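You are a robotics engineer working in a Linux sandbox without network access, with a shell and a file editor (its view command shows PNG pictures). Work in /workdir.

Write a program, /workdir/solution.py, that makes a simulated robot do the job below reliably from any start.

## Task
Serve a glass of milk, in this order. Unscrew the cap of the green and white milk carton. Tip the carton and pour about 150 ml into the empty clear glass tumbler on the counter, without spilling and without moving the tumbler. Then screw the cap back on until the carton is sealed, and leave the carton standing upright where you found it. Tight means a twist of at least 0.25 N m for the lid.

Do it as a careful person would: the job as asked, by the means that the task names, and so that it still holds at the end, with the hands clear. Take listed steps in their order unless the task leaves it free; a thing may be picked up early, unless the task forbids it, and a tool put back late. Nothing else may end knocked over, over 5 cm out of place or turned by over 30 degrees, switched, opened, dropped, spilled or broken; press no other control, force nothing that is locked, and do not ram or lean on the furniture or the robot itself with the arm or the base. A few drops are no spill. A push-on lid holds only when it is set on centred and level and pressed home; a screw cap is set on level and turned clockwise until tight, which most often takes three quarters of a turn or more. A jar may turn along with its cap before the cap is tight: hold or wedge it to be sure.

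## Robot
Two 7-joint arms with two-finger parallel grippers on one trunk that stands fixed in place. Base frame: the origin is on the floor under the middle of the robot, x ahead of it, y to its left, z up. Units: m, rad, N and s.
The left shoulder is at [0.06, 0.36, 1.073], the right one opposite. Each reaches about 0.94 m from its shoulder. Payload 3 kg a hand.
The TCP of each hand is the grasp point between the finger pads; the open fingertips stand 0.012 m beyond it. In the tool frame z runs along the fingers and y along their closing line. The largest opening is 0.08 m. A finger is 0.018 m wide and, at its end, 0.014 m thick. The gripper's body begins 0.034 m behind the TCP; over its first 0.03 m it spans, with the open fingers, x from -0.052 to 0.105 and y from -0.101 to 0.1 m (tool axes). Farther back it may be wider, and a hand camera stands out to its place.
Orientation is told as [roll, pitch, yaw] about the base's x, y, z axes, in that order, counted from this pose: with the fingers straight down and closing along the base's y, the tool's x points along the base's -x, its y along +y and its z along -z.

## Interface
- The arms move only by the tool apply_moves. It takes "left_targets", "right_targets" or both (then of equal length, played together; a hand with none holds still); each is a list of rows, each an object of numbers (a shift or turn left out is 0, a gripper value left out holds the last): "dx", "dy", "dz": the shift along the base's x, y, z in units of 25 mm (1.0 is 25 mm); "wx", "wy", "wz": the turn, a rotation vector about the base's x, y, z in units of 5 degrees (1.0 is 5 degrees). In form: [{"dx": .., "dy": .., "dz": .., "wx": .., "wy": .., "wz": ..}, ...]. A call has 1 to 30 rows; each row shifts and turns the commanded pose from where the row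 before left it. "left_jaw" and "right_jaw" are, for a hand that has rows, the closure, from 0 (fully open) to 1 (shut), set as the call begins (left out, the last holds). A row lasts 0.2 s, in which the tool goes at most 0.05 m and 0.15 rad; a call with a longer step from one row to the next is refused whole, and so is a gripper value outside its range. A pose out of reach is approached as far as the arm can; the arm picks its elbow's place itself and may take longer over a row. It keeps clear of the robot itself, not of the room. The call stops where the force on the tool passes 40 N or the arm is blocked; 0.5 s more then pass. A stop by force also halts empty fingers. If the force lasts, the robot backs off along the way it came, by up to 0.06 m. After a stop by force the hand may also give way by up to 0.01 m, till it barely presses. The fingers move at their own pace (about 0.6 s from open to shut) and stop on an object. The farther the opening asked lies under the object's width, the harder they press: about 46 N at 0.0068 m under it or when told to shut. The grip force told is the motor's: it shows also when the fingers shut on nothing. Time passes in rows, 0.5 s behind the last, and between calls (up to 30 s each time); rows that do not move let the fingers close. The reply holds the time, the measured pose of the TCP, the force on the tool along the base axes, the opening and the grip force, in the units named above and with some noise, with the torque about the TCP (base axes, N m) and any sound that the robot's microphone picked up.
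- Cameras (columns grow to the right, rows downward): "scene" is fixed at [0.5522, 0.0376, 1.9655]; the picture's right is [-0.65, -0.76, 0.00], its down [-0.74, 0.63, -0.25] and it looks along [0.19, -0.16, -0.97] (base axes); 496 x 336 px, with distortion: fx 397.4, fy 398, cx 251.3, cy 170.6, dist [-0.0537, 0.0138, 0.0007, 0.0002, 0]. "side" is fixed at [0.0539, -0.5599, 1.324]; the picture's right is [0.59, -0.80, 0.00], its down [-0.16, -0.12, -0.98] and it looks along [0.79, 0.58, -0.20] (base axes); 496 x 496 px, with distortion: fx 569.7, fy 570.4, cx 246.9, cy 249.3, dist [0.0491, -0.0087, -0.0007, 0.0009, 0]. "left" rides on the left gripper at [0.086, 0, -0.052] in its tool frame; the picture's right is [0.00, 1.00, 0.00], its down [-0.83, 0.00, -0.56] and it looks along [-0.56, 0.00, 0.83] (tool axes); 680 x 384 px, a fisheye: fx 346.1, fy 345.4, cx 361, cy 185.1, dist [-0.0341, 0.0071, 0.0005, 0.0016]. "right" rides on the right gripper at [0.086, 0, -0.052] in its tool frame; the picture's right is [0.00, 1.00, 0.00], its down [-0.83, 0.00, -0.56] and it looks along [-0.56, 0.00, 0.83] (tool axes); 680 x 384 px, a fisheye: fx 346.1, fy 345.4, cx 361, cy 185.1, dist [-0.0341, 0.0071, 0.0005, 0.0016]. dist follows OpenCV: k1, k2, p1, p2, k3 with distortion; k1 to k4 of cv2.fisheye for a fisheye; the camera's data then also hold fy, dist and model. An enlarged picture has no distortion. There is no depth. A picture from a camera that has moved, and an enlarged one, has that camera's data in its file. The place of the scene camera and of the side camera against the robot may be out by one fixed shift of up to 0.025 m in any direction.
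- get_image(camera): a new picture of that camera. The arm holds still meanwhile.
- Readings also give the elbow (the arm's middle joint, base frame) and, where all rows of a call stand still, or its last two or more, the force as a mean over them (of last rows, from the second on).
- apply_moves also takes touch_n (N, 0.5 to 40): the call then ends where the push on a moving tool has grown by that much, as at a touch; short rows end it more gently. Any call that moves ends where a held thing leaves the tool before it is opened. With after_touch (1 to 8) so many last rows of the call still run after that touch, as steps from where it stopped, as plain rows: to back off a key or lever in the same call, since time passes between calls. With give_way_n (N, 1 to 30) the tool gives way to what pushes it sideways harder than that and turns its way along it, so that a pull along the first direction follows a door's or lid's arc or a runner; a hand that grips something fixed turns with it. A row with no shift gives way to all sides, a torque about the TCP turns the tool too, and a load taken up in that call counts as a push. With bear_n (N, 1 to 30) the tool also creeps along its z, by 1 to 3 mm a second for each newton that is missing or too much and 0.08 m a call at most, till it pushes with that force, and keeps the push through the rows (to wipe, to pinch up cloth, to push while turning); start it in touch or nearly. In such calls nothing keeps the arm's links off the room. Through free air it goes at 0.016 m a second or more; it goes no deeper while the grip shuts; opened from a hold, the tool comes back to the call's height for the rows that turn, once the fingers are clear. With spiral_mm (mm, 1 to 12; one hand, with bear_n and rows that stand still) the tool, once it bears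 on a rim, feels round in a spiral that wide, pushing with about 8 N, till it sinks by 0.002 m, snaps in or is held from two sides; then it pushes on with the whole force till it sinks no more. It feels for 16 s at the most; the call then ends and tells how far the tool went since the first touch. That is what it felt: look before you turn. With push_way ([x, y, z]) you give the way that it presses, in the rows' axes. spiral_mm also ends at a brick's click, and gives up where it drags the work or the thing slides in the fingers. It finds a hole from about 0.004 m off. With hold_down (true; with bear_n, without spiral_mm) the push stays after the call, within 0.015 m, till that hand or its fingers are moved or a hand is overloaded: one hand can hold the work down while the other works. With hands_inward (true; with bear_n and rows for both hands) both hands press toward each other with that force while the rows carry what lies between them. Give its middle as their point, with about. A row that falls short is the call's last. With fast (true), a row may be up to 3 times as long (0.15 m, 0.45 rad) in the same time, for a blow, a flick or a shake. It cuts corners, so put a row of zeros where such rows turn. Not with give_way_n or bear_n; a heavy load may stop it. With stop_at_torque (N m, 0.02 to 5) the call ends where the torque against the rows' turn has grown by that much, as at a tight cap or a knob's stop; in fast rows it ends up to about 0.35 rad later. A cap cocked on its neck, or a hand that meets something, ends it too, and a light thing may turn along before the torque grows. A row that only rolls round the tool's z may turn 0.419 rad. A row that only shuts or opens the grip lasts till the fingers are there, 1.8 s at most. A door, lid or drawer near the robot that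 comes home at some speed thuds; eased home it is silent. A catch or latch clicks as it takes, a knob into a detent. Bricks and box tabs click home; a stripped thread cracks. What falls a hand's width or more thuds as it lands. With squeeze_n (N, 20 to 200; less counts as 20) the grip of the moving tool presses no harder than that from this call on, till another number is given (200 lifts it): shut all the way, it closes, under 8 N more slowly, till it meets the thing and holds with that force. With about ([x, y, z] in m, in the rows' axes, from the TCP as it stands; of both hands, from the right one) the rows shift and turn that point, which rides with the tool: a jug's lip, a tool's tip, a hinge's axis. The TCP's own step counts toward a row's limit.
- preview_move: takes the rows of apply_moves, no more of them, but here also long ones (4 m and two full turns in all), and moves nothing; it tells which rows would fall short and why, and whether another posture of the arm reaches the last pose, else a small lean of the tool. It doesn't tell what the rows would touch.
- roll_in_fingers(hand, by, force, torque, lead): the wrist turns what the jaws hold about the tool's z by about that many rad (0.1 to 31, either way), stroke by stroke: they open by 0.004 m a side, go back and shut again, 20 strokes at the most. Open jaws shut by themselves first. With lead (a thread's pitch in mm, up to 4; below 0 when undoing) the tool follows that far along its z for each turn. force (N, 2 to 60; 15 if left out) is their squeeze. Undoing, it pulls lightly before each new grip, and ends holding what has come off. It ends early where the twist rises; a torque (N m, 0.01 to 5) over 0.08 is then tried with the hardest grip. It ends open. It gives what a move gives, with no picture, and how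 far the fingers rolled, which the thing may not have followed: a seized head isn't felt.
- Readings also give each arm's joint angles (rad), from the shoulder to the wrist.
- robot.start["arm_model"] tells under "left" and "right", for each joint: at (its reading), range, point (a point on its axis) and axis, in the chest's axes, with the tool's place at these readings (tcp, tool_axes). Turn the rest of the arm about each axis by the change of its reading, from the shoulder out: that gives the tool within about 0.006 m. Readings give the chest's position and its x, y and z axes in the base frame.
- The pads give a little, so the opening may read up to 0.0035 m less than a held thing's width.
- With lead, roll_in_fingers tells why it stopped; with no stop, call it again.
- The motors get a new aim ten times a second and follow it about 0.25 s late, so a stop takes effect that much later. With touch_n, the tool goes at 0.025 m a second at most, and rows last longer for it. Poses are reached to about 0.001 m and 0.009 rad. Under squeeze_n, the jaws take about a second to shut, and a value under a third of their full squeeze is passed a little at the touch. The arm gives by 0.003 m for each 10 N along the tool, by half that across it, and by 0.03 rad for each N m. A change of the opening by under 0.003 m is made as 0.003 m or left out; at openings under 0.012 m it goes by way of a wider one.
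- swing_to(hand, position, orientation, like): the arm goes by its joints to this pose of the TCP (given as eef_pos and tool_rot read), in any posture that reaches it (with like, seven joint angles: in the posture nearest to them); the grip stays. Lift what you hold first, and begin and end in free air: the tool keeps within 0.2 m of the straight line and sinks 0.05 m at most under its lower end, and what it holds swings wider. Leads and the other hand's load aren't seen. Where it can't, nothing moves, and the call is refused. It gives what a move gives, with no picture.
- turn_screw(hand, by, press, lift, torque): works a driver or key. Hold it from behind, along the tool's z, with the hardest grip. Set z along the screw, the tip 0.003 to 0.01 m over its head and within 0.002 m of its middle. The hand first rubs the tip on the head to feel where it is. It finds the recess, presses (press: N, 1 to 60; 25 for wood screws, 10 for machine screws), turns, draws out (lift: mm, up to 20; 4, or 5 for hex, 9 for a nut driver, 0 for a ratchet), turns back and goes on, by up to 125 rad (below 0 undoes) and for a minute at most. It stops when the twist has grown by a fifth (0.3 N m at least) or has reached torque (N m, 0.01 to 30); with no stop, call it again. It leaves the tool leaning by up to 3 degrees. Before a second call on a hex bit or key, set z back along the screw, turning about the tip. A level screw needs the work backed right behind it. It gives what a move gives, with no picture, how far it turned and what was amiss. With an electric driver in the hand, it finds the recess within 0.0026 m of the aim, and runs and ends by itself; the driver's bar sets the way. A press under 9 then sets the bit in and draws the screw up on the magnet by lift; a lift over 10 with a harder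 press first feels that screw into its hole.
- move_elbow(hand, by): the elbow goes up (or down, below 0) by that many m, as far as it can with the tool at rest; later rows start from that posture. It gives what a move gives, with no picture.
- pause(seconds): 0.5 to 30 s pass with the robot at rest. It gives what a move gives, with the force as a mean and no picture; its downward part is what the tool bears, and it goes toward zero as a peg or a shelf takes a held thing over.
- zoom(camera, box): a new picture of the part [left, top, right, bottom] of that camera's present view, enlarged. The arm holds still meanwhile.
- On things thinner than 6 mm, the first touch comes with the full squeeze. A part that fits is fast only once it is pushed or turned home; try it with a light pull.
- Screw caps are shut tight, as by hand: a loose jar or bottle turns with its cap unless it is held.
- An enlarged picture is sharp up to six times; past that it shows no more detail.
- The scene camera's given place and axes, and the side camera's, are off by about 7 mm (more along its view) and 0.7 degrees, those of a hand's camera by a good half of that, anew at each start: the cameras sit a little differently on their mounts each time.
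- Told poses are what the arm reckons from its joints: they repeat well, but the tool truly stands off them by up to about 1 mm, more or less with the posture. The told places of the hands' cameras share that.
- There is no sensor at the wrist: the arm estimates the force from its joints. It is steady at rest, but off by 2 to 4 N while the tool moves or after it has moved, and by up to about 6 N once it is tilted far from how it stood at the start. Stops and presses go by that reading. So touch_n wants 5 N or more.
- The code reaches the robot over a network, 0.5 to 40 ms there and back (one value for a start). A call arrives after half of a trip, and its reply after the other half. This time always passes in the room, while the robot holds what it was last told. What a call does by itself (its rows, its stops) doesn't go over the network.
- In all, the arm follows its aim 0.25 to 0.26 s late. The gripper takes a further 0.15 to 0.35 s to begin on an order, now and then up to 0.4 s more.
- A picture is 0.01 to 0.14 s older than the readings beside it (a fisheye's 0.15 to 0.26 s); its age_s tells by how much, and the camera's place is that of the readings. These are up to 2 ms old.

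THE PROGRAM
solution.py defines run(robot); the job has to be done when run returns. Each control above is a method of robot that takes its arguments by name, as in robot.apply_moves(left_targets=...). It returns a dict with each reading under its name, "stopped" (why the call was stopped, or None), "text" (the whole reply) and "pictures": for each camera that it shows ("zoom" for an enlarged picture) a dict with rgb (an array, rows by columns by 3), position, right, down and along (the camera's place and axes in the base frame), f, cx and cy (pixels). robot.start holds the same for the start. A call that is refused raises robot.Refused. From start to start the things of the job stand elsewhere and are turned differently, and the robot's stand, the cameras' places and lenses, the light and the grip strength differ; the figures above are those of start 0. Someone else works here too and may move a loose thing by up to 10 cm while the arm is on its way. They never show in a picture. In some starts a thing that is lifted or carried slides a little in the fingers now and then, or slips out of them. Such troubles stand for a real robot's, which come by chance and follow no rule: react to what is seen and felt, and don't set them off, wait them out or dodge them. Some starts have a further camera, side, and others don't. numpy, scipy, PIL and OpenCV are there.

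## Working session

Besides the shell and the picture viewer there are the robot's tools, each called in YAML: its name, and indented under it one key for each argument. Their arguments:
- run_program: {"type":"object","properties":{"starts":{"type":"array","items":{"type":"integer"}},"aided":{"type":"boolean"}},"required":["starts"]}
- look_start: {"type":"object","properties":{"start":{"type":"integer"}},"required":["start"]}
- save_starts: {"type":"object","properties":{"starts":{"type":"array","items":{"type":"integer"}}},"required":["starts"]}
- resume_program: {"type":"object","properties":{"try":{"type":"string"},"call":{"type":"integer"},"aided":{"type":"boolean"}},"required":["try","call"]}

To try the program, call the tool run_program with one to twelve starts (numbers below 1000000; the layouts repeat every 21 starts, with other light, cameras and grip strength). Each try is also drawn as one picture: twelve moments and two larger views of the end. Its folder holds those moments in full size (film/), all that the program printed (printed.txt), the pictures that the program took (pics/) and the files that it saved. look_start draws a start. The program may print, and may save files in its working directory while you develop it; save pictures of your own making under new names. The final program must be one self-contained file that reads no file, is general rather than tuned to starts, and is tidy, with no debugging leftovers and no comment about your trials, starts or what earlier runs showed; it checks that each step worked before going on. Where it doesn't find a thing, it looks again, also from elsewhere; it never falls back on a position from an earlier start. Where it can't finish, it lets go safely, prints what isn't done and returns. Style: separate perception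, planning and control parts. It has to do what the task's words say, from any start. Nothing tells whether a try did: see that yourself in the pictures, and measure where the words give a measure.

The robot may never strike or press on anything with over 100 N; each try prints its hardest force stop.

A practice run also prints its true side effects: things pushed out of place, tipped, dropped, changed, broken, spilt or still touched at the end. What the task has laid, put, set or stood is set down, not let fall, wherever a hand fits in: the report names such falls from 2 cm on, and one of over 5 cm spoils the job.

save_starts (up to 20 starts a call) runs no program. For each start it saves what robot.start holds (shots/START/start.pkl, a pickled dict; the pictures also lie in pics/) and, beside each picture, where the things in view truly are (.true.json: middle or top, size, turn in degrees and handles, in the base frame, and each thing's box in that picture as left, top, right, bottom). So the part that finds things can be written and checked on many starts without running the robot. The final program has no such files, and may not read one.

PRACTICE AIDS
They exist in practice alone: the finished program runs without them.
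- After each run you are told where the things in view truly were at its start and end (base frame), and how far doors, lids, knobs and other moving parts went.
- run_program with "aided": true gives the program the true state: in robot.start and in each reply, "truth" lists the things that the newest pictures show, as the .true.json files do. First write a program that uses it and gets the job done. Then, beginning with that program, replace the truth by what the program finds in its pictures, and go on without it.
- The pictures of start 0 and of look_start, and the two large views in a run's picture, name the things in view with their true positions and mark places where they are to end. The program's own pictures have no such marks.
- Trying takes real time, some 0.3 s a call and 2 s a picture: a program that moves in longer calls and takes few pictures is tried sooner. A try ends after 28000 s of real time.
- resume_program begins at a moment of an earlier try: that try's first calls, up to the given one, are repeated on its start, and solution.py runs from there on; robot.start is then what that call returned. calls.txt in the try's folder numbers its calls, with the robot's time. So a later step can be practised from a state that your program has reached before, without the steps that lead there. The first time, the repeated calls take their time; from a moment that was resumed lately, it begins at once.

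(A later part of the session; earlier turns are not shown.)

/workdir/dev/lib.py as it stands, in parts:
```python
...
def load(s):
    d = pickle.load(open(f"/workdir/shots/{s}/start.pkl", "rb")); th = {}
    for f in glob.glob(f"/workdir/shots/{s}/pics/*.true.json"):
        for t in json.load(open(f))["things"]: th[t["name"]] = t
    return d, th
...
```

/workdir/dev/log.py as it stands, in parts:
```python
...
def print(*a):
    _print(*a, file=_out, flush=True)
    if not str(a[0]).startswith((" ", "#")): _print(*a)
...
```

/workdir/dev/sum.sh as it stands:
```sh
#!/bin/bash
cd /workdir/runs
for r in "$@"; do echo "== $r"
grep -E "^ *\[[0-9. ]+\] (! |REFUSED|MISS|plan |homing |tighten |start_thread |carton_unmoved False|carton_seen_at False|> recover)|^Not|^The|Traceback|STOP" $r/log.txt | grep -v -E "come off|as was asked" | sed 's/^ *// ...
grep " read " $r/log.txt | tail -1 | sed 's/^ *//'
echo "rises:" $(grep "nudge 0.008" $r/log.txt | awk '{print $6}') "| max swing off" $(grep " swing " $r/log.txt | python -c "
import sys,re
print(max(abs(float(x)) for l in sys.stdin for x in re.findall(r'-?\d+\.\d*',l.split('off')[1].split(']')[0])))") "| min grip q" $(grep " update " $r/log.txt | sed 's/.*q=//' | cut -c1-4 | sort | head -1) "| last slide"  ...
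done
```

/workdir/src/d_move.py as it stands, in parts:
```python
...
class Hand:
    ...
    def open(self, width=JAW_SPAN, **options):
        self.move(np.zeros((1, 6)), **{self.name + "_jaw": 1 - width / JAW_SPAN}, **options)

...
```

run_program:
  starts: [235,237,238,239,240,241,242,243,244,245,246,247]

```text
start 235: the program ran to its end; ended at 314 s after 212 calls; force stops 0; side effects: none; picture: runs/045_start235/film.png
truly, at the start (base frame, m): milk carton middle [0.823, -0.092, 1.016], turned 81.0 degrees; tumbler middle [0.691, -0.015, 0.946], turned 76.0 degrees
truly, at the end (base frame, m): milk carton middle [0.824, -0.093, 1.016], turned 80.0 degrees; tumbler middle [0.691, -0.015, 0.946], turned 76.0 degrees
truly, parts that move: microwave door turns from 0 (shut) to 100 (open) degrees: 0 at the start, 0 to 0 on the way, 0 at the end; microwave power dial turns from 0 (shut) to 180 (open) degrees: 180 at the start, 180 to 180 on the way, 180 at the end; microwave timer dial turns from 0 (shut) to 300 (open) degrees: 0 at the start, 0 to 0 on the way, 0 at the end; microwave turntable turns from 0 (shut) to 90 (open) degrees: 0 at the start, 0 to 0 on the way, 0 at the end
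The glass holds about 153 ml.

start 237: the program ran to its end; ended at 313 s after 212 calls; force stops 0; side effects: none; picture: runs/045_start237/film.png
truly, at the start (base frame, m): milk carton middle [0.928, 0.106, 1.016], turned -171.0 degrees; tumbler middle [0.918, -0.121, 0.946], turned -162.0 degrees
truly, at the end (base frame, m): milk carton middle [0.928, 0.105, 1.016], turned -171.0 degrees; tumbler middle [0.918, -0.121, 0.946], turned -162.0 degrees
truly, parts that move: microwave door turns from 0 (shut) to 100 (open) degrees: 0 at the start, 0 to 0 on the way, 0 at the end; microwave power dial turns from 0 (shut) to 180 (open) degrees: 180 at the start, 180 to 180 on the way, 180 at the end; microwave timer dial turns from 0 (shut) to 300 (open) degrees: 0 at the start, 0 to 0 on the way, 0 at the end; microwave turntable turns from 0 (shut) to 90 (open) degrees: 0 at the start, 0 to 0 on the way, 0 at the end
The glass holds about 151 ml.

start 238: the program ran to its end; ended at 356 s after 251 calls; force stops 0; side effects: none; picture: runs/045_start238/film.png
truly, at the start (base frame, m): milk carton middle [0.819, 0.094, 1.016], turned 69.0 degrees; tumbler middle [0.81, -0.198, 0.946], turned -62.0 degrees; lid middle [0.819, 0.094, 1.131], turned 69.0 degrees; yellow spoon middle [0.979, 0.394, 1.052], turned 0.0 degrees
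truly, at the end (base frame, m): milk carton middle [0.819, 0.095, 1.016], turned 69.0 degrees; tumbler middle [0.81, -0.198, 0.946], turned -62.0 degrees
truly, parts that move: microwave door turns from 0 (shut) to 100 (open) degrees: 0 at the start, 0 to 0 on the way, 0 at the end; microwave power dial turns from 0 (shut) to 180 (open) degrees: 180 at the start, 180 to 180 on the way, 180 at the end; microwave timer dial turns from 0 (shut) to 300 (open) degrees: 0 at the start, 0 to 0 on the way, 0 at the end; microwave turntable turns from 0 (shut) to 90 (open) degrees: 0 at the start, 0 to 0 on the way, 0 at the end
An attempt to screw the cap on was broken off: what the left hand held has slipped.
The glass holds about 158 ml.

start 239: the program ran to its end; ended at 308 s after 228 calls; force stops 0; side effects: none; picture: runs/045_start239/film.png
truly, at the start (base frame, m): milk carton middle [0.748, -0.02, 1.016], turned 40.0 degrees; tumbler middle [0.691, -0.211, 0.946], turned 178.0 degrees; lid middle [0.748, -0.02, 1.131], turned 40.0 degrees
truly, at the end (base frame, m): milk carton middle [0.748, -0.021, 1.016], turned 40.0 degrees; tumbler middle [0.691, -0.211, 0.946], turned 178.0 degrees
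truly, parts that move: microwave door turns from 0 (shut) to 100 (open) degrees: 0 at the start, 0 to 0 on the way, 0 at the end; microwave power dial turns from 0 (shut) to 180 (open) degrees: 180 at the start, 180 to 180 on the way, 180 at the end; microwave timer dial turns from 0 (shut) to 300 (open) degrees: 0 at the start, 0 to 0 on the way, 0 at the end; microwave turntable turns from 0 (shut) to 90 (open) degrees: 0 at the start, 0 to 0 on the way, 0 at the end
The glass holds about 156 ml.

start 240: the program ran to its end; ended at 335 s after 231 calls; force stops 0; side effects: none; picture: runs/045_start240/film.png
truly, at the start (base frame, m): milk carton middle [0.743, -0.109, 1.016], turned -36.0 degrees; tumbler middle [0.873, -0.241, 0.946], turned 46.0 degrees; lid middle [0.743, -0.109, 1.131], turned -36.0 degrees
truly, at the end (base frame, m): milk carton middle [0.744, -0.109, 1.016], turned -37.0 degrees; tumbler middle [0.873, -0.241, 0.946], turned 46.0 degrees
truly, parts that move: microwave door turns from 0 (shut) to 100 (open) degrees: 0 at the start, 0 to 0 on the way, 0 at the end; microwave power dial turns from 0 (shut) to 180 (open) degrees: 180 at the start, 180 to 180 on the way, 180 at the end; microwave timer dial turns from 0 (shut) to 300 (open) degrees: 0 at the start, 0 to 0 on the way, 0 at the end; microwave turntable turns from 0 (shut) to 90 (open) degrees: 0 at the start, 0 to 0 on the way, 0 at the end
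The glass holds about 154 ml.

start 241: the program ran to its end; ended at 330 s after 223 calls; force stops 0; side effects: none; picture: runs/045_start241/film.png
truly, at the start (base frame, m): milk carton middle [0.846, 0.066, 1.016], turned -100.0 degrees; tumbler middle [0.788, -0.258, 0.946], turned -96.0 degrees; lid middle [0.846, 0.066, 1.131], turned -100.0 degrees; microwave power dial middle [0.9, -0.354, 1.094], turned to 180.0 degrees (shut 0.0, open 180.0); microwave timer dial middle [0.9, -0.354, 0.997], turned to 0.0 degrees (shut 0.0, open 300.0); microwave door middle [0.928, -0.124, 1.041], turned to 0.0 degrees (shut 0.0, open 100.0)
truly, at the end (base frame, m): milk carton middle [0.84, 0.066, 1.016], turned -101.0 degrees; tumbler middle [0.788, -0.258, 0.946], turned -96.0 degrees
truly, parts that move: microwave power dial turns from 0 (shut) to 180 (open) degrees: 180 at the start, 180 to 180 on the way, 180 at the end; microwave timer dial turns from 0 (shut) to 300 (open) degrees: 0 at the start, 0 to 0 on the way, 0 at the end; microwave door turns from 0 (shut) to 100 (open) degrees: 0 at the start, 0 to 0 on the way, 0 at the end; microwave turntable turns from 0 (shut) to 90 (open) degrees: 0 at the start, 0 to 0 on the way, 0 at the end
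The glass holds about 153 ml.

start 242: the program ran to its end; ended at 305 s after 224 calls; force stops 0; side effects: none; picture: runs/045_start242/film.png
truly, at the start (base frame, m): milk carton middle [0.778, 0.069, 1.016], turned -57.0 degrees; tumbler middle [0.774, -0.247, 0.946], turned -137.0 degrees; lid middle [0.778, 0.069, 1.131], turned -57.0 degrees
truly, at the end (base frame, m): milk carton middle [0.779, 0.069, 1.016], turned -57.0 degrees; tumbler middle [0.774, -0.247, 0.946], turned -137.0 degrees
truly, parts that move: microwave door turns from 0 (shut) to 100 (open) degrees: 0 at the start, 0 to 0 on the way, 0 at the end; microwave power dial turns from 0 (shut) to 180 (open) degrees: 180 at the start, 180 to 180 on the way, 180 at the end; microwave timer dial turns from 0 (shut) to 300 (open) degrees: 0 at the start, 0 to 0 on the way, 0 at the end; microwave turntable turns from 0 (shut) to 90 (open) degrees: 0 at the start, 0 to 0 on the way, 0 at the end
The glass holds about 147 ml.

start 243: the program ran to its end; ended at 506 s after 333 calls; force stops 0; side effects: none; picture: runs/045_start243/film.png
truly, at the start (base frame, m): milk carton middle [0.855, 0.026, 1.016], turned -46.0 degrees; tumbler middle [0.833, -0.139, 0.946], turned -20.0 degrees
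truly, at the end (base frame, m): milk carton middle [0.856, 0.026, 1.016], turned -46.0 degrees; tumbler middle [0.833, -0.139, 0.946], turned -20.0 degrees
truly, parts that move: microwave door turns from 0 (shut) to 100 (open) degrees: 0 at the start, 0 to 0 on the way, 0 at the end; microwave power dial turns from 0 (shut) to 180 (open) degrees: 180 at the start, 180 to 180 on the way, 180 at the end; microwave timer dial turns from 0 (shut) to 300 (open) degrees: 0 at the start, 0 to 0 on the way, 0 at the end; microwave turntable turns from 0 (shut) to 90 (open) degrees: 0 at the start, 0 to 0 on the way, 0 at the end
The glass holds about 149 ml.

start 244: the program ran to its end; ended at 313 s after 219 calls; force stops 0; side effects: none; picture: runs/045_start244/film.png
truly, at the start (base frame, m): milk carton middle [0.76, 0.071, 1.016], turned 41.0 degrees; tumbler middle [0.694, -0.189, 0.946], turned -87.0 degrees; lid middle [0.76, 0.071, 1.131], turned 41.0 degrees; microwave power dial middle [0.85, -0.404, 1.094], turned to 180.0 degrees (shut 0.0, open 180.0)
truly, at the end (base frame, m): milk carton middle [0.76, 0.072, 1.016], turned 41.0 degrees; tumbler middle [0.694, -0.189, 0.946], turned -87.0 degrees
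truly, parts that move: microwave power dial turns from 0 (shut) to 180 (open) degrees: 180 at the start, 180 to 180 on the way, 180 at the end; microwave door turns from 0 (shut) to 100 (open) degrees: 0 at the start, 0 to 0 on the way, 0 at the end; microwave timer dial turns from 0 (shut) to 300 (open) degrees: 0 at the start, 0 to 0 on the way, 0 at the end; microwave turntable turns from 0 (shut) to 90 (open) degrees: 0 at the start, 0 to 0 on the way, 0 at the end
The glass holds about 156 ml.

start 245: the program ran to its end; ended at 324 s after 223 calls; force stops 0; side effects: none; picture: runs/045_start245/film.png
truly, at the start (base frame, m): milk carton middle [0.91, 0.067, 1.016], turned -59.0 degrees; tumbler middle [0.873, -0.103, 0.946], turned 155.0 degrees; microwave power dial middle [0.95, -0.404, 1.094], turned to 180.0 degrees (shut 0.0, open 180.0)
truly, at the end (base frame, m): milk carton middle [0.912, 0.066, 1.016], turned -59.0 degrees; tumbler middle [0.873, -0.103, 0.946], turned 155.0 degrees
truly, parts that move: microwave power dial turns from 0 (shut) to 180 (open) degrees: 180 at the start, 180 to 180 on the way, 180 at the end; microwave door turns from 0 (shut) to 100 (open) degrees: 0 at the start, 0 to 0 on the way, 0 at the end; microwave timer dial turns from 0 (shut) to 300 (open) degrees: 0 at the start, 0 to 0 on the way, 0 at the end; microwave turntable turns from 0 (shut) to 90 (open) degrees: 0 at the start, 0 to 0 on the way, 0 at the end
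The glass holds about 153 ml.

start 246: the program ran to its end; ended at 308 s after 220 calls; force stops 0; side effects: none; picture: runs/045_start246/film.png
truly, at the start (base frame, m): milk carton middle [0.8, 0.104, 1.016], turned 129.0 degrees; tumbler middle [0.733, -0.114, 0.946], turned 118.0 degrees; microwave power dial middle [0.85, -0.404, 1.094], turned to 180.0 degrees (shut 0.0, open 180.0); microwave door middle [0.878, -0.174, 1.041], turned to 0.0 degrees (shut 0.0, open 100.0); lid middle [0.8, 0.104, 1.131], turned 129.0 degrees; microwave timer dial middle [0.85, -0.404, 0.997], turned to 0.0 degrees (shut 0.0, open 300.0)
truly, at the end (base frame, m): milk carton middle [0.801, 0.103, 1.016], turned 129.0 degrees; tumbler middle [0.733, -0.114, 0.946], turned 118.0 degrees
truly, parts that move: microwave power dial turns from 0 (shut) to 180 (open) degrees: 180 at the start, 180 to 180 on the way, 180 at the end; microwave door turns from 0 (shut) to 100 (open) degrees: 0 at the start, 0 to 0 on the way, 0 at the end; microwave timer dial turns from 0 (shut) to 300 (open) degrees: 0 at the start, 0 to 0 on the way, 0 at the end; microwave turntable turns from 0 (shut) to 90 (open) degrees: 0 at the start, 0 to 0 on the way, 0 at the end
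The glass holds about 147 ml.

start 247: the program ran to its end; ended at 314 s after 219 calls; force stops 0; side effects: none; picture: runs/045_start247/film.png
truly, at the start (base frame, m): milk carton middle [0.705, 0.04, 1.016], turned -96.0 degrees; tumbler middle [0.748, -0.17, 0.946], turned 108.0 degrees; lid middle [0.705, 0.04, 1.131], turned -96.0 degrees
truly, at the end (base frame, m): milk carton middle [0.705, 0.041, 1.016], turned -96.0 degrees; tumbler middle [0.748, -0.17, 0.946], turned 108.0 degrees
truly, parts that move: microwave door turns from 0 (shut) to 100 (open) degrees: 0 at the start, 0 to 0 on the way, 0 at the end; microwave power dial turns from 0 (shut) to 180 (open) degrees: 180 at the start, 180 to 180 on the way, 180 at the end; microwave timer dial turns from 0 (shut) to 300 (open) degrees: 0 at the start, 0 to 0 on the way, 0 at the end; microwave turntable turns from 0 (shut) to 90 (open) degrees: 0 at the start, 0 to 0 on the way, 0 at the end
The glass holds about 151 ml.
```

```bash
cd /workdir/runs; ../dev/sum.sh 045_*; for r in 045_*; do echo $r $(grep " shut " $r/log.txt | head -1 | sed 's/^ *//'); done
```

```text
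== 045_start235
[27 51.4] plan right cost 4.52 neck 0.080 yaw -10 end [ 0.58   -0.06    1.073  -0.1747] cap_yaw -0.68 move False (5.8s)
[165 255.0] start_thread True  
[196 285.6] tighten 280 deg 
The glass holds about 153 ml.
[129 197.3] read 153 ml q=0.62 tilt 53.7 age 0.214 Fz -4.3 
rises: 2.9 | max swing off 0.0177 | min grip q 0.88 | last slide 0.98 [-0.8 0.4] 0.3
== 045_start237
[27 51.3] plan left cost 5.14 neck 0.093 yaw 9 end [ 0.58   -0.02    1.06    0.1522] cap_yaw 0.58 move False (5.7s)
[168 261.3] start_thread True  
[197 288.4] tighten 268 deg 
The glass holds about 151 ml.
[132 201.3] read 151 ml q=0.77 tilt 54.5 age 0.23 Fz -4.8 
rises: 3.2 | max swing off 0.0225 | min grip q 0.98 | last slide 0.99 [-0.2 0. ] 0.2
== 045_start238
[27 51.2] plan right cost 1.53 neck 0.093 yaw -21 end [ 0.58   -0.06    1.06   -0.3684] cap_yaw -0.68 move False (5.3s)
[171 246.1] apply_moves STOP: stopped in row 10 (left hand): the held thing left the tool; the commanded pose is now the measured one
[171 246.1] ! fetch_cap Slipped('what the left hand held has slipped')
[171 246.1] ! close_carton Slipped('what the left hand held has slipped')
[171 246.1] > recover
[204 301.7] start_thread True  
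[235 330.8] tighten 276 deg 
The glass holds about 158 ml.
[149 208.5] read 158 ml q=0.63 tilt 60.1 age 0.206 Fz 2.1 
rises: 3.9 | max swing off 0.0367 | min grip q 0.89 | last slide 0.98 [-1.9 1.1] -5.8
== 045_start239
[27 51.1] plan left cost 0.89 neck 0.093 yaw 40 end [ 0.58   -0.1     1.06    0.6973] cap_yaw 0.47 move False (6.3s)
[182 256.8] start_thread True  
[213 286.5] tighten 276 deg 
The glass holds about 156 ml.
[146 200.4] read 156 ml q=0.71 tilt 58.8 age 0.204 Fz -1.8 
rises: 3.3 | max swing off 0.0181 | min grip q 0.95 | last slide 0.95 [-0.7 0.2] -0.1
== 045_start240
[27 51.6] plan right cost 2.15 neck 0.093 yaw -37 end [ 0.58   -0.06    1.06   -0.6371] cap_yaw -0.68 move False (11.1s)
[185 281.2] start_thread True  
[215 311.2] tighten 268 deg 
The glass holds about 154 ml.
[149 217.3] read 154 ml q=0.64 tilt 60.1 age 0.208 Fz -1.1 
rises: 3.3 | max swing off 0.0244 | min grip q 0.69 | last slide 0.97 [-3.3 0.6] 0.1
== 045_start241
[27 52.2] plan right cost 2.30 neck 0.093 yaw -11 end [ 0.58   -0.06    1.06   -0.1928] cap_yaw -0.68 move False (6.7s)
[178 275.1] start_thread True  
[207 303.3] tighten 272 deg 
The glass holds about 153 ml.
[141 210.3] read 153 ml q=0.53 tilt 56.9 age 0.221 Fz -8.0 
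rises: 3.7 | max swing off 0.062 | min grip q 0.87 | last slide 0.95 [-6. 1.9] -2.6
== 045_start242
[27 50.6] plan left cost 0.71 neck 0.093 yaw 33 end [ 0.58   -0.02    1.06    0.5768] cap_yaw 0.58 move False (3.4s)
[180 255.5] start_thread True  
[209 282.7] tighten 268 deg 
The glass holds about 147 ml.
[144 197.0] read 147 ml q=0.76 tilt 59.0 age 0.22 Fz -3.9 
rises: 4.4 | max swing off 0.0436 | min grip q 0.97 | last slide 0.99 [-0.2 0.1] 0.3
== 045_start243
[27 50.5] plan left cost 2.16 neck 0.093 yaw -46 end [ 0.7676  0.0044  1.06   -1.0708] cap_yaw 0.00 move True (23.9s)
[79 159.7] plan left cost 1.07 neck 0.093 yaw 28 end [ 0.58   -0.02    1.06    0.4942] cap_yaw 0.58 move False (4.3s)
[237 368.0] start_thread True  
[266 395.8] tighten 268 deg 
[308 466.9] homing left cost 2.16 neck 0.093 yaw -62 end [ 0.8519  0.0281  1.06   -0.7979] cap_yaw 0.00 move True (0.4s)
The glass holds about 149 ml.
[201 310.0] read 149 ml q=0.72 tilt 59.6 age 0.237 Fz -4.5 
rises: 2.9 | max swing off 0.081 | min grip q 0.86 | last slide 0.87 [0. 0.] 0.0
== 045_start244
[27 51.3] plan left cost 0.85 neck 0.093 yaw 41 end [ 0.58   -0.02    1.06    0.7145] cap_yaw 0.58 move False (3.4s)
[173 259.9] start_thread True  
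[204 289.9] tighten 280 deg 
The glass holds about 156 ml.
[137 201.7] read 156 ml q=0.71 tilt 56.5 age 0.195 Fz -7.3 
rises: 3.1 | max swing off 0.0321 | min grip q 0.96 | last slide 0.97 [-0.3 0.1] 0.2
== 045_start245
[27 51.2] plan left cost 3.76 neck 0.093 yaw 31 end [0.58   0.06   1.06   0.5353] cap_yaw 0.68 move False (4.2s)
[178 268.4] start_thread True  
[208 298.0] tighten 276 deg 
The glass holds about 153 ml.
[142 206.8] read 153 ml q=0.74 tilt 58.1 age 0.21 Fz -4.3 
rises: 3.3 | max swing off 0.0283 | min grip q 0.97 | last slide 0.99 [-0.2 -0.1] 0.4
== 045_start246
[27 50.8] plan left cost 2.74 neck 0.093 yaw 39 end [ 0.58   -0.02    1.06    0.1773] cap_yaw 0.58 move False (5.6s)
[174 256.6] start_thread True  
[205 285.1] tighten 276 deg 
The glass holds about 147 ml.
[138 200.1] read 147 ml q=0.72 tilt 56.5 age 0.211 Fz -3.4 
rises: 4.2 | max swing off 0.0318 | min grip q 0.89 | last slide 0.98 [-0.5 0.4] 1.2
== 045_start247
[27 50.9] plan left cost 0.77 neck 0.093 yaw -5 end [ 0.58   -0.02    1.06   -0.0934] cap_yaw 0.57 move False (5.8s)
[173 261.6] start_thread True  
[204 291.2] tighten 276 deg 
The glass holds about 151 ml.
[137 201.7] read 151 ml q=0.74 tilt 55.6 age 0.235 Fz -8.9 
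rises: 3.3 | max swing off 0.0591 | min grip q 0.89 | last slide 0.90 [-0.4 -0.3] -0.2
045_start235 [37 81.9] shut right 0.0666 35.1
045_start237 [37 79.0] shut left 0.0666 42.5
045_start238 [37 79.8] shut right 0.0669 35.1
045_start239 [37 80.0] shut left 0.0668 43.0
045_start240 [37 84.5] shut right 0.067 33.5
045_start241 [37 80.2] shut right 0.0667 35.2
045_start242 [37 74.6] shut left 0.0666 43.6
045_start243 [37 93.2] shut left 0.0669 36.0
045_start244 [37 78.0] shut left 0.0667 36.8
045_start245 [37 78.2] shut left 0.0666 37.9
045_start246 [37 78.5] shut left 0.067 36.5
045_start247 [37 78.9] shut left 0.0668 37.3
```

View /workdir/runs/045_start235/film.png

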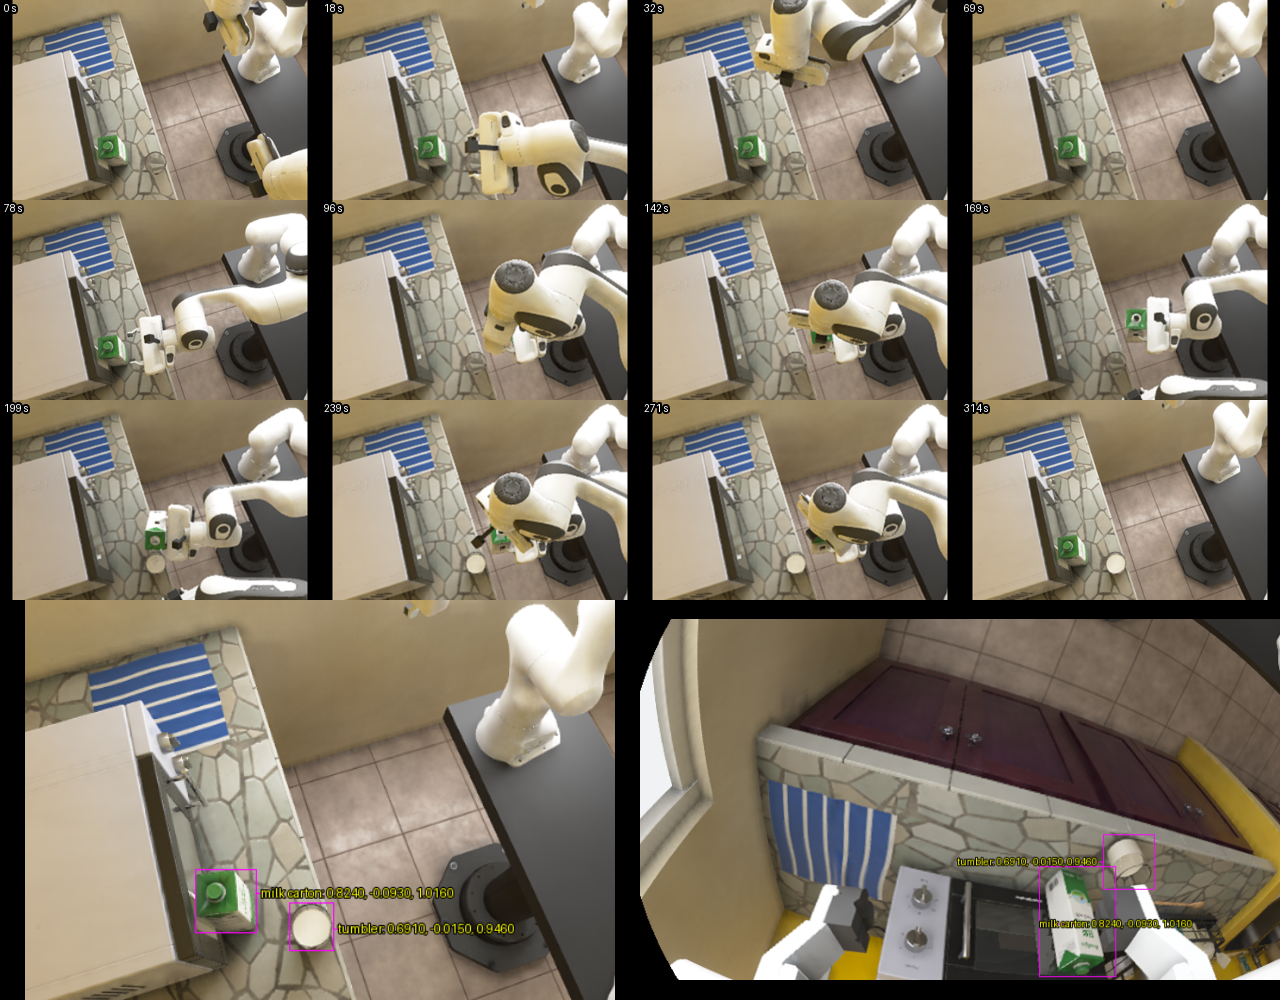

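```bash
cd /workdir/runs; for r in 045_start238 045_start240 045_start241 045_start235; do echo == $r; grep -E " update | > (open_carton|pour|close_carton|put_back|tip|sight_neck|start_thread|tighten|recover)| shut " $r/log.txt | sed 's/^ *//' | cut -c1-90; done
```

```text
== 045_start238
[0 0.0] > open_carton
[37 79.8] shut right 0.0669 35.1 
[40 81.2] update q=0.99 [0. 0.] 0.0  
[42 83.7] update q=0.98 [0. 0.] 0.0  
[44 87.7] update q=0.97 [-0.  0.] 0.0  
[46 89.6] update q=0.97 [-0.  0.] 0.0  
[48 94.7] > sight_neck
[49 94.7] update q=0.97 [0. 0.] 0.0  
[54 104.3] update q=0.97 [0.  0.1] 0.0  
[69 161.6] > pour
[75 170.8] update q=0.94 [-1.7  0.8] -5.6  (0.5s)
[79 175.9] update q=0.99 [-1.6  0.8] -5.6  
[82 177.8] update q=0.98 [-1.6  0.8] -5.5  
[84 179.9] update q=0.97 [-1.6  0.8] -5.5  
[85 179.9] > tip
[92 184.1] update q=0.95 [-1.6  0.8] -5.5  
[99 186.9] update q=0.93 [-1.6  0.8] -5.5  
[106 189.4] update q=0.92 [-1.6  0.8] -5.5  
[113 192.1] update q=0.91 [-1.6  0.8] -5.5  
[120 194.6] update q=0.89 [-1.6  0.8] -5.5  
[153 213.7] update q=0.99 [-1.6  0.8] -5.5  
[155 217.0] update q=0.98 [-1.7  0.8] -5.5  
[157 220.9] update q=0.98 [-1.6  0.8] -5.5  
[159 226.1] > close_carton
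[159 226.1] > open_carton
[169 242.0] shut left 0.0262 58.0 
[171 246.1] > recover
[175 254.2] > close_carton
[175 254.2] > open_carton
[188 272.8] shut left 0.026 58.0 
[192 281.7] > sight_neck
[193 281.7] update q=0.99 [-1.7  1. ] -5.6  
[198 291.5] update q=0.99 [-1.8  0.9] -5.6  
[198 291.5] > start_thread
[204 301.7] > tighten
[220 319.4] shut left 0.026 58.3 
[239 337.8] > put_back
[241 338.6] update q=0.99 [-1.8  1.1] -5.8  
[243 339.5] update q=0.99 [-1.9  1.1] -5.8  
[245 344.2] update q=0.98 [-1.9  1.1] -5.8  
== 045_start240
[0 0.0] > open_carton
[37 84.5] shut right 0.067 33.5 
[40 86.0] update q=0.99 [0. 0.] 0.0  
[42 87.9] update q=0.99 [-0.  0.] 0.0  
[44 90.9] update q=0.97 [0.  0.1] 0.0  
[46 91.8] update q=0.97 [-0.  0.] -0.0  
[48 96.7] > sight_neck
[49 96.7] update q=0.97 [0. 0.] -0.0  
[54 106.7] update q=0.97 [0.  0.1] -0.0  
[69 163.6] > pour
[75 173.3] update q=0.97 [-0.1  0. ] 0.1  
[78 177.3] update q=0.94 [-2.9  0.4] -0.5  (0.3s)
[82 180.6] update q=0.98 [-2.9  0.4] -0.5  
[84 182.7] update q=0.93 [-2.9  0.4] -0.5  
[85 182.7] > tip
[92 187.0] update q=0.81 [-2.8  0.1] -0.7  (0.9s)
[99 190.8] update q=0.80 [-2.6  0.1] -0.6  (0.9s)
[106 194.9] update q=0.74 [-2.5  0.1] -0.6  (0.9s)
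[113 198.2] update q=0.72 [-2.6  0.1] -0.6  (1.1s)
[120 201.7] update q=0.69 [-2.5 -0. ] -0.7  (0.7s)
[153 222.8] update q=0.99 [-2.9  0.4] -0.5  
[155 226.7] update q=0.95 [-2.9  0.4] -0.5  
[157 231.1] update q=0.97 [-2.9  0.4] -0.5  
[159 236.8] > close_carton
[159 236.8] > open_carton
[169 252.5] shut left 0.0263 56.7 
[173 261.3] > sight_neck
[174 261.3] update q=0.97 [-2.9  0.5] -0.5  
[179 270.9] update q=0.97 [-2.9  0.5] -0.5  
[179 270.9] > start_thread
[185 281.2] > tighten
[202 301.1] shut left 0.0259 55.8 
[219 318.2] > put_back
[221 318.9] update q=0.96 [-3.3  0.6] 0.1  
[223 319.9] update q=0.96 [-3.3  0.6] 0.1  
[225 323.2] update q=0.97 [-3.3  0.6] 0.1  
== 045_start241
[0 0.0] > open_carton
[37 80.2] shut right 0.0667 35.2 
[40 81.9] update q=1.00 [0. 0.] 0.0  
[42 84.5] update q=0.99 [-0.  0.] -0.0  
[44 88.9] update q=0.99 [0. 0.] 0.0  
[46 90.5] update q=0.99 [0. 0.] 0.0  
[48 95.5] > sight_neck
[49 95.5] update q=0.99 [0. 0.] 0.0  
[54 105.5] update q=0.99 [0. 0.] 0.0  
[69 163.8] > pour
[75 173.9] update q=0.90 [-2.1  1.4] -0.5  (0.3s)
[79 177.9] update q=0.98 [-5.5  1.8] -2.0  (0.3s)
[83 181.4] update q=0.95 [-5.5  1.8] -2.0  
[85 183.7] update q=0.95 [-5.5  1.9] -1.9  
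[86 183.7] > tip
[93 188.1] update q=0.90 [-5.2  2. ] -1.7  
[100 191.2] update q=0.88 [-5.2  2. ] -1.7  
[107 193.8] update q=0.87 [-5.2  2. ] -1.7  
[114 196.4] update q=0.87 [-5.2  2. ] -1.7  
[145 215.8] update q=0.99 [-5.3  2.1] -1.7  
[147 218.7] update q=0.98 [-5.5  1.9] -1.9  
[149 223.2] update q=0.98 [-5.9  2.3] -3.4  (0.4s)
[152 230.2] > close_carton
[152 230.2] > open_carton
[162 246.0] shut left 0.0257 52.1 
[166 254.8] > sight_neck
[167 254.8] update q=0.99 [-5.9  2.3] -3.4  
[172 264.5] update q=0.99 [-5.9  2.3] -3.4  
[172 264.5] > start_thread
[178 275.1] > tighten
[194 293.4] shut left 0.0257 52.3 
[211 310.4] > put_back
[213 311.2] update q=0.96 [-5.9  1.9] -2.6  (0.9s)
[215 312.9] update q=0.96 [-5.9  1.9] -2.6  
[217 318.0] update q=0.95 [-6.   1.9] -2.6  
== 045_start235
[0 0.0] > open_carton
[37 81.9] shut right 0.0666 35.1 
[40 83.4] update q=1.00 [0. 0.] 0.0  
[42 85.3] update q=0.99 [0. 0.] 0.0  
[44 89.2] update q=0.98 [0. 0.] 0.0  
[46 91.5] update q=0.98 [0. 0.] 0.0  
[48 96.3] > sight_neck
[49 96.3] update q=0.98 [0.  0.1] 0.0  
[54 106.0] update q=0.98 [0.1 0.1] 0.1  
[69 162.6] > pour
[75 169.0] update q=0.98 [0.1 0.2] 0.1  
[78 171.2] update q=0.98 [0.1 0.2] 0.1  
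[81 173.4] update q=0.97 [0.1 0.2] 0.1  
[83 175.6] update q=0.97 [0.1 0.2] 0.1  
[84 175.6] > tip
[91 179.8] update q=0.93 [0.2 0.2] 0.1  
[98 182.7] update q=0.88 [0.2 0.2] 0.1  
[133 202.5] update q=0.98 [0.2 0.3] 0.1  
[135 204.7] update q=0.96 [0.2 0.3] 0.1  
[137 206.3] update q=0.97 [0.2 0.3] 0.1  
[139 211.1] > close_carton
[139 211.1] > open_carton
[149 226.6] shut left 0.0258 58.4 
[153 235.2] > sight_neck
[154 235.2] update q=0.96 [0.2 0.5] 0.1  
[159 244.8] update q=0.96 [0.2 0.5] 0.1  
[159 244.8] > start_thread
[165 255.0] > tighten
[181 272.7] shut left 0.0258 58.0 
[200 292.6] > put_back
[202 294.7] update q=0.96 [-0.8  0.4] 0.3  
[204 298.7] update q=0.97 [-0.8  0.4] 0.3  
[206 300.6] update q=0.98 [-0.8  0.4] 0.3  
```

```bash
cd /workdir/runs; python - <<'P'
import pickle,glob,numpy as np
for r in sorted(glob.glob('045_*')):
    rec=pickle.load(open(r+'/rec.pkl','rb'))
    h=[l for l in open(r+'/log.txt') if ' shut ' in l][0].split('shut')[1].split()[0]
    F=[(x['n'],x['rep'].get(h+'_finger_force'),x['rep'].get(h+'_width')) for x in rec if x['rep'].get(h+'_width') and 0.05<x['rep'][h+'_width']<0.072]
    F=np.array(F); print(r,h,'first',F[:3,1],'med',np.median(F[:,1]),'min',F[:,1].min(),'max',F[:,1].max(),'w',F[:,2].min(),F[:,2].max())
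P
```

```text
045_start235 right first [35.1 35.1 34.7] med 34.9 min 34.1 max 35.9 w 0.0666 0.0666
045_start237 left first [42.5 42.7 43. ] med 42.9 min 41.9 max 43.7 w 0.0666 0.0666
045_start238 right first [35.1 35.2 34.6] med 34.8 min 33.9 max 35.8 w 0.0667 0.0669
045_start239 left first [43.  43.2 43.1] med 42.6 min 41.7 max 43.5 w 0.0665 0.0668
045_start240 right first [33.5 33.8 33.3] med 33.5 min 32.6 max 34.1 w 0.067 0.067
045_start241 right first [35.2 36.  36.2] med 35.4 min 34.6 max 36.5 w 0.0667 0.0667
045_start242 left first [43.6 44.  43.7] med 43.8 min 42.8 max 44.5 w 0.0664 0.0666
045_start243 left first [36.  36.3 36.6] med 36.3 min 35.6 max 36.9 w 0.0667 0.0669
045_start244 left first [36.8 36.1 36.6] med 36.1 min 35.2 max 36.8 w 0.0667 0.0667
045_start245 left first [37.9 38.  37.5] med 37.8 min 37.1 max 38.8 w 0.0666 0.0666
045_start246 left first [36.5 36.8 36. ] med 35.650000000000006 min 34.8 max 36.8 w 0.0667 0.067
045_start247 left first [37.3 38.2 37.8] med 37.4 min 36.4 max 38.3 w 0.0668 0.0668
```

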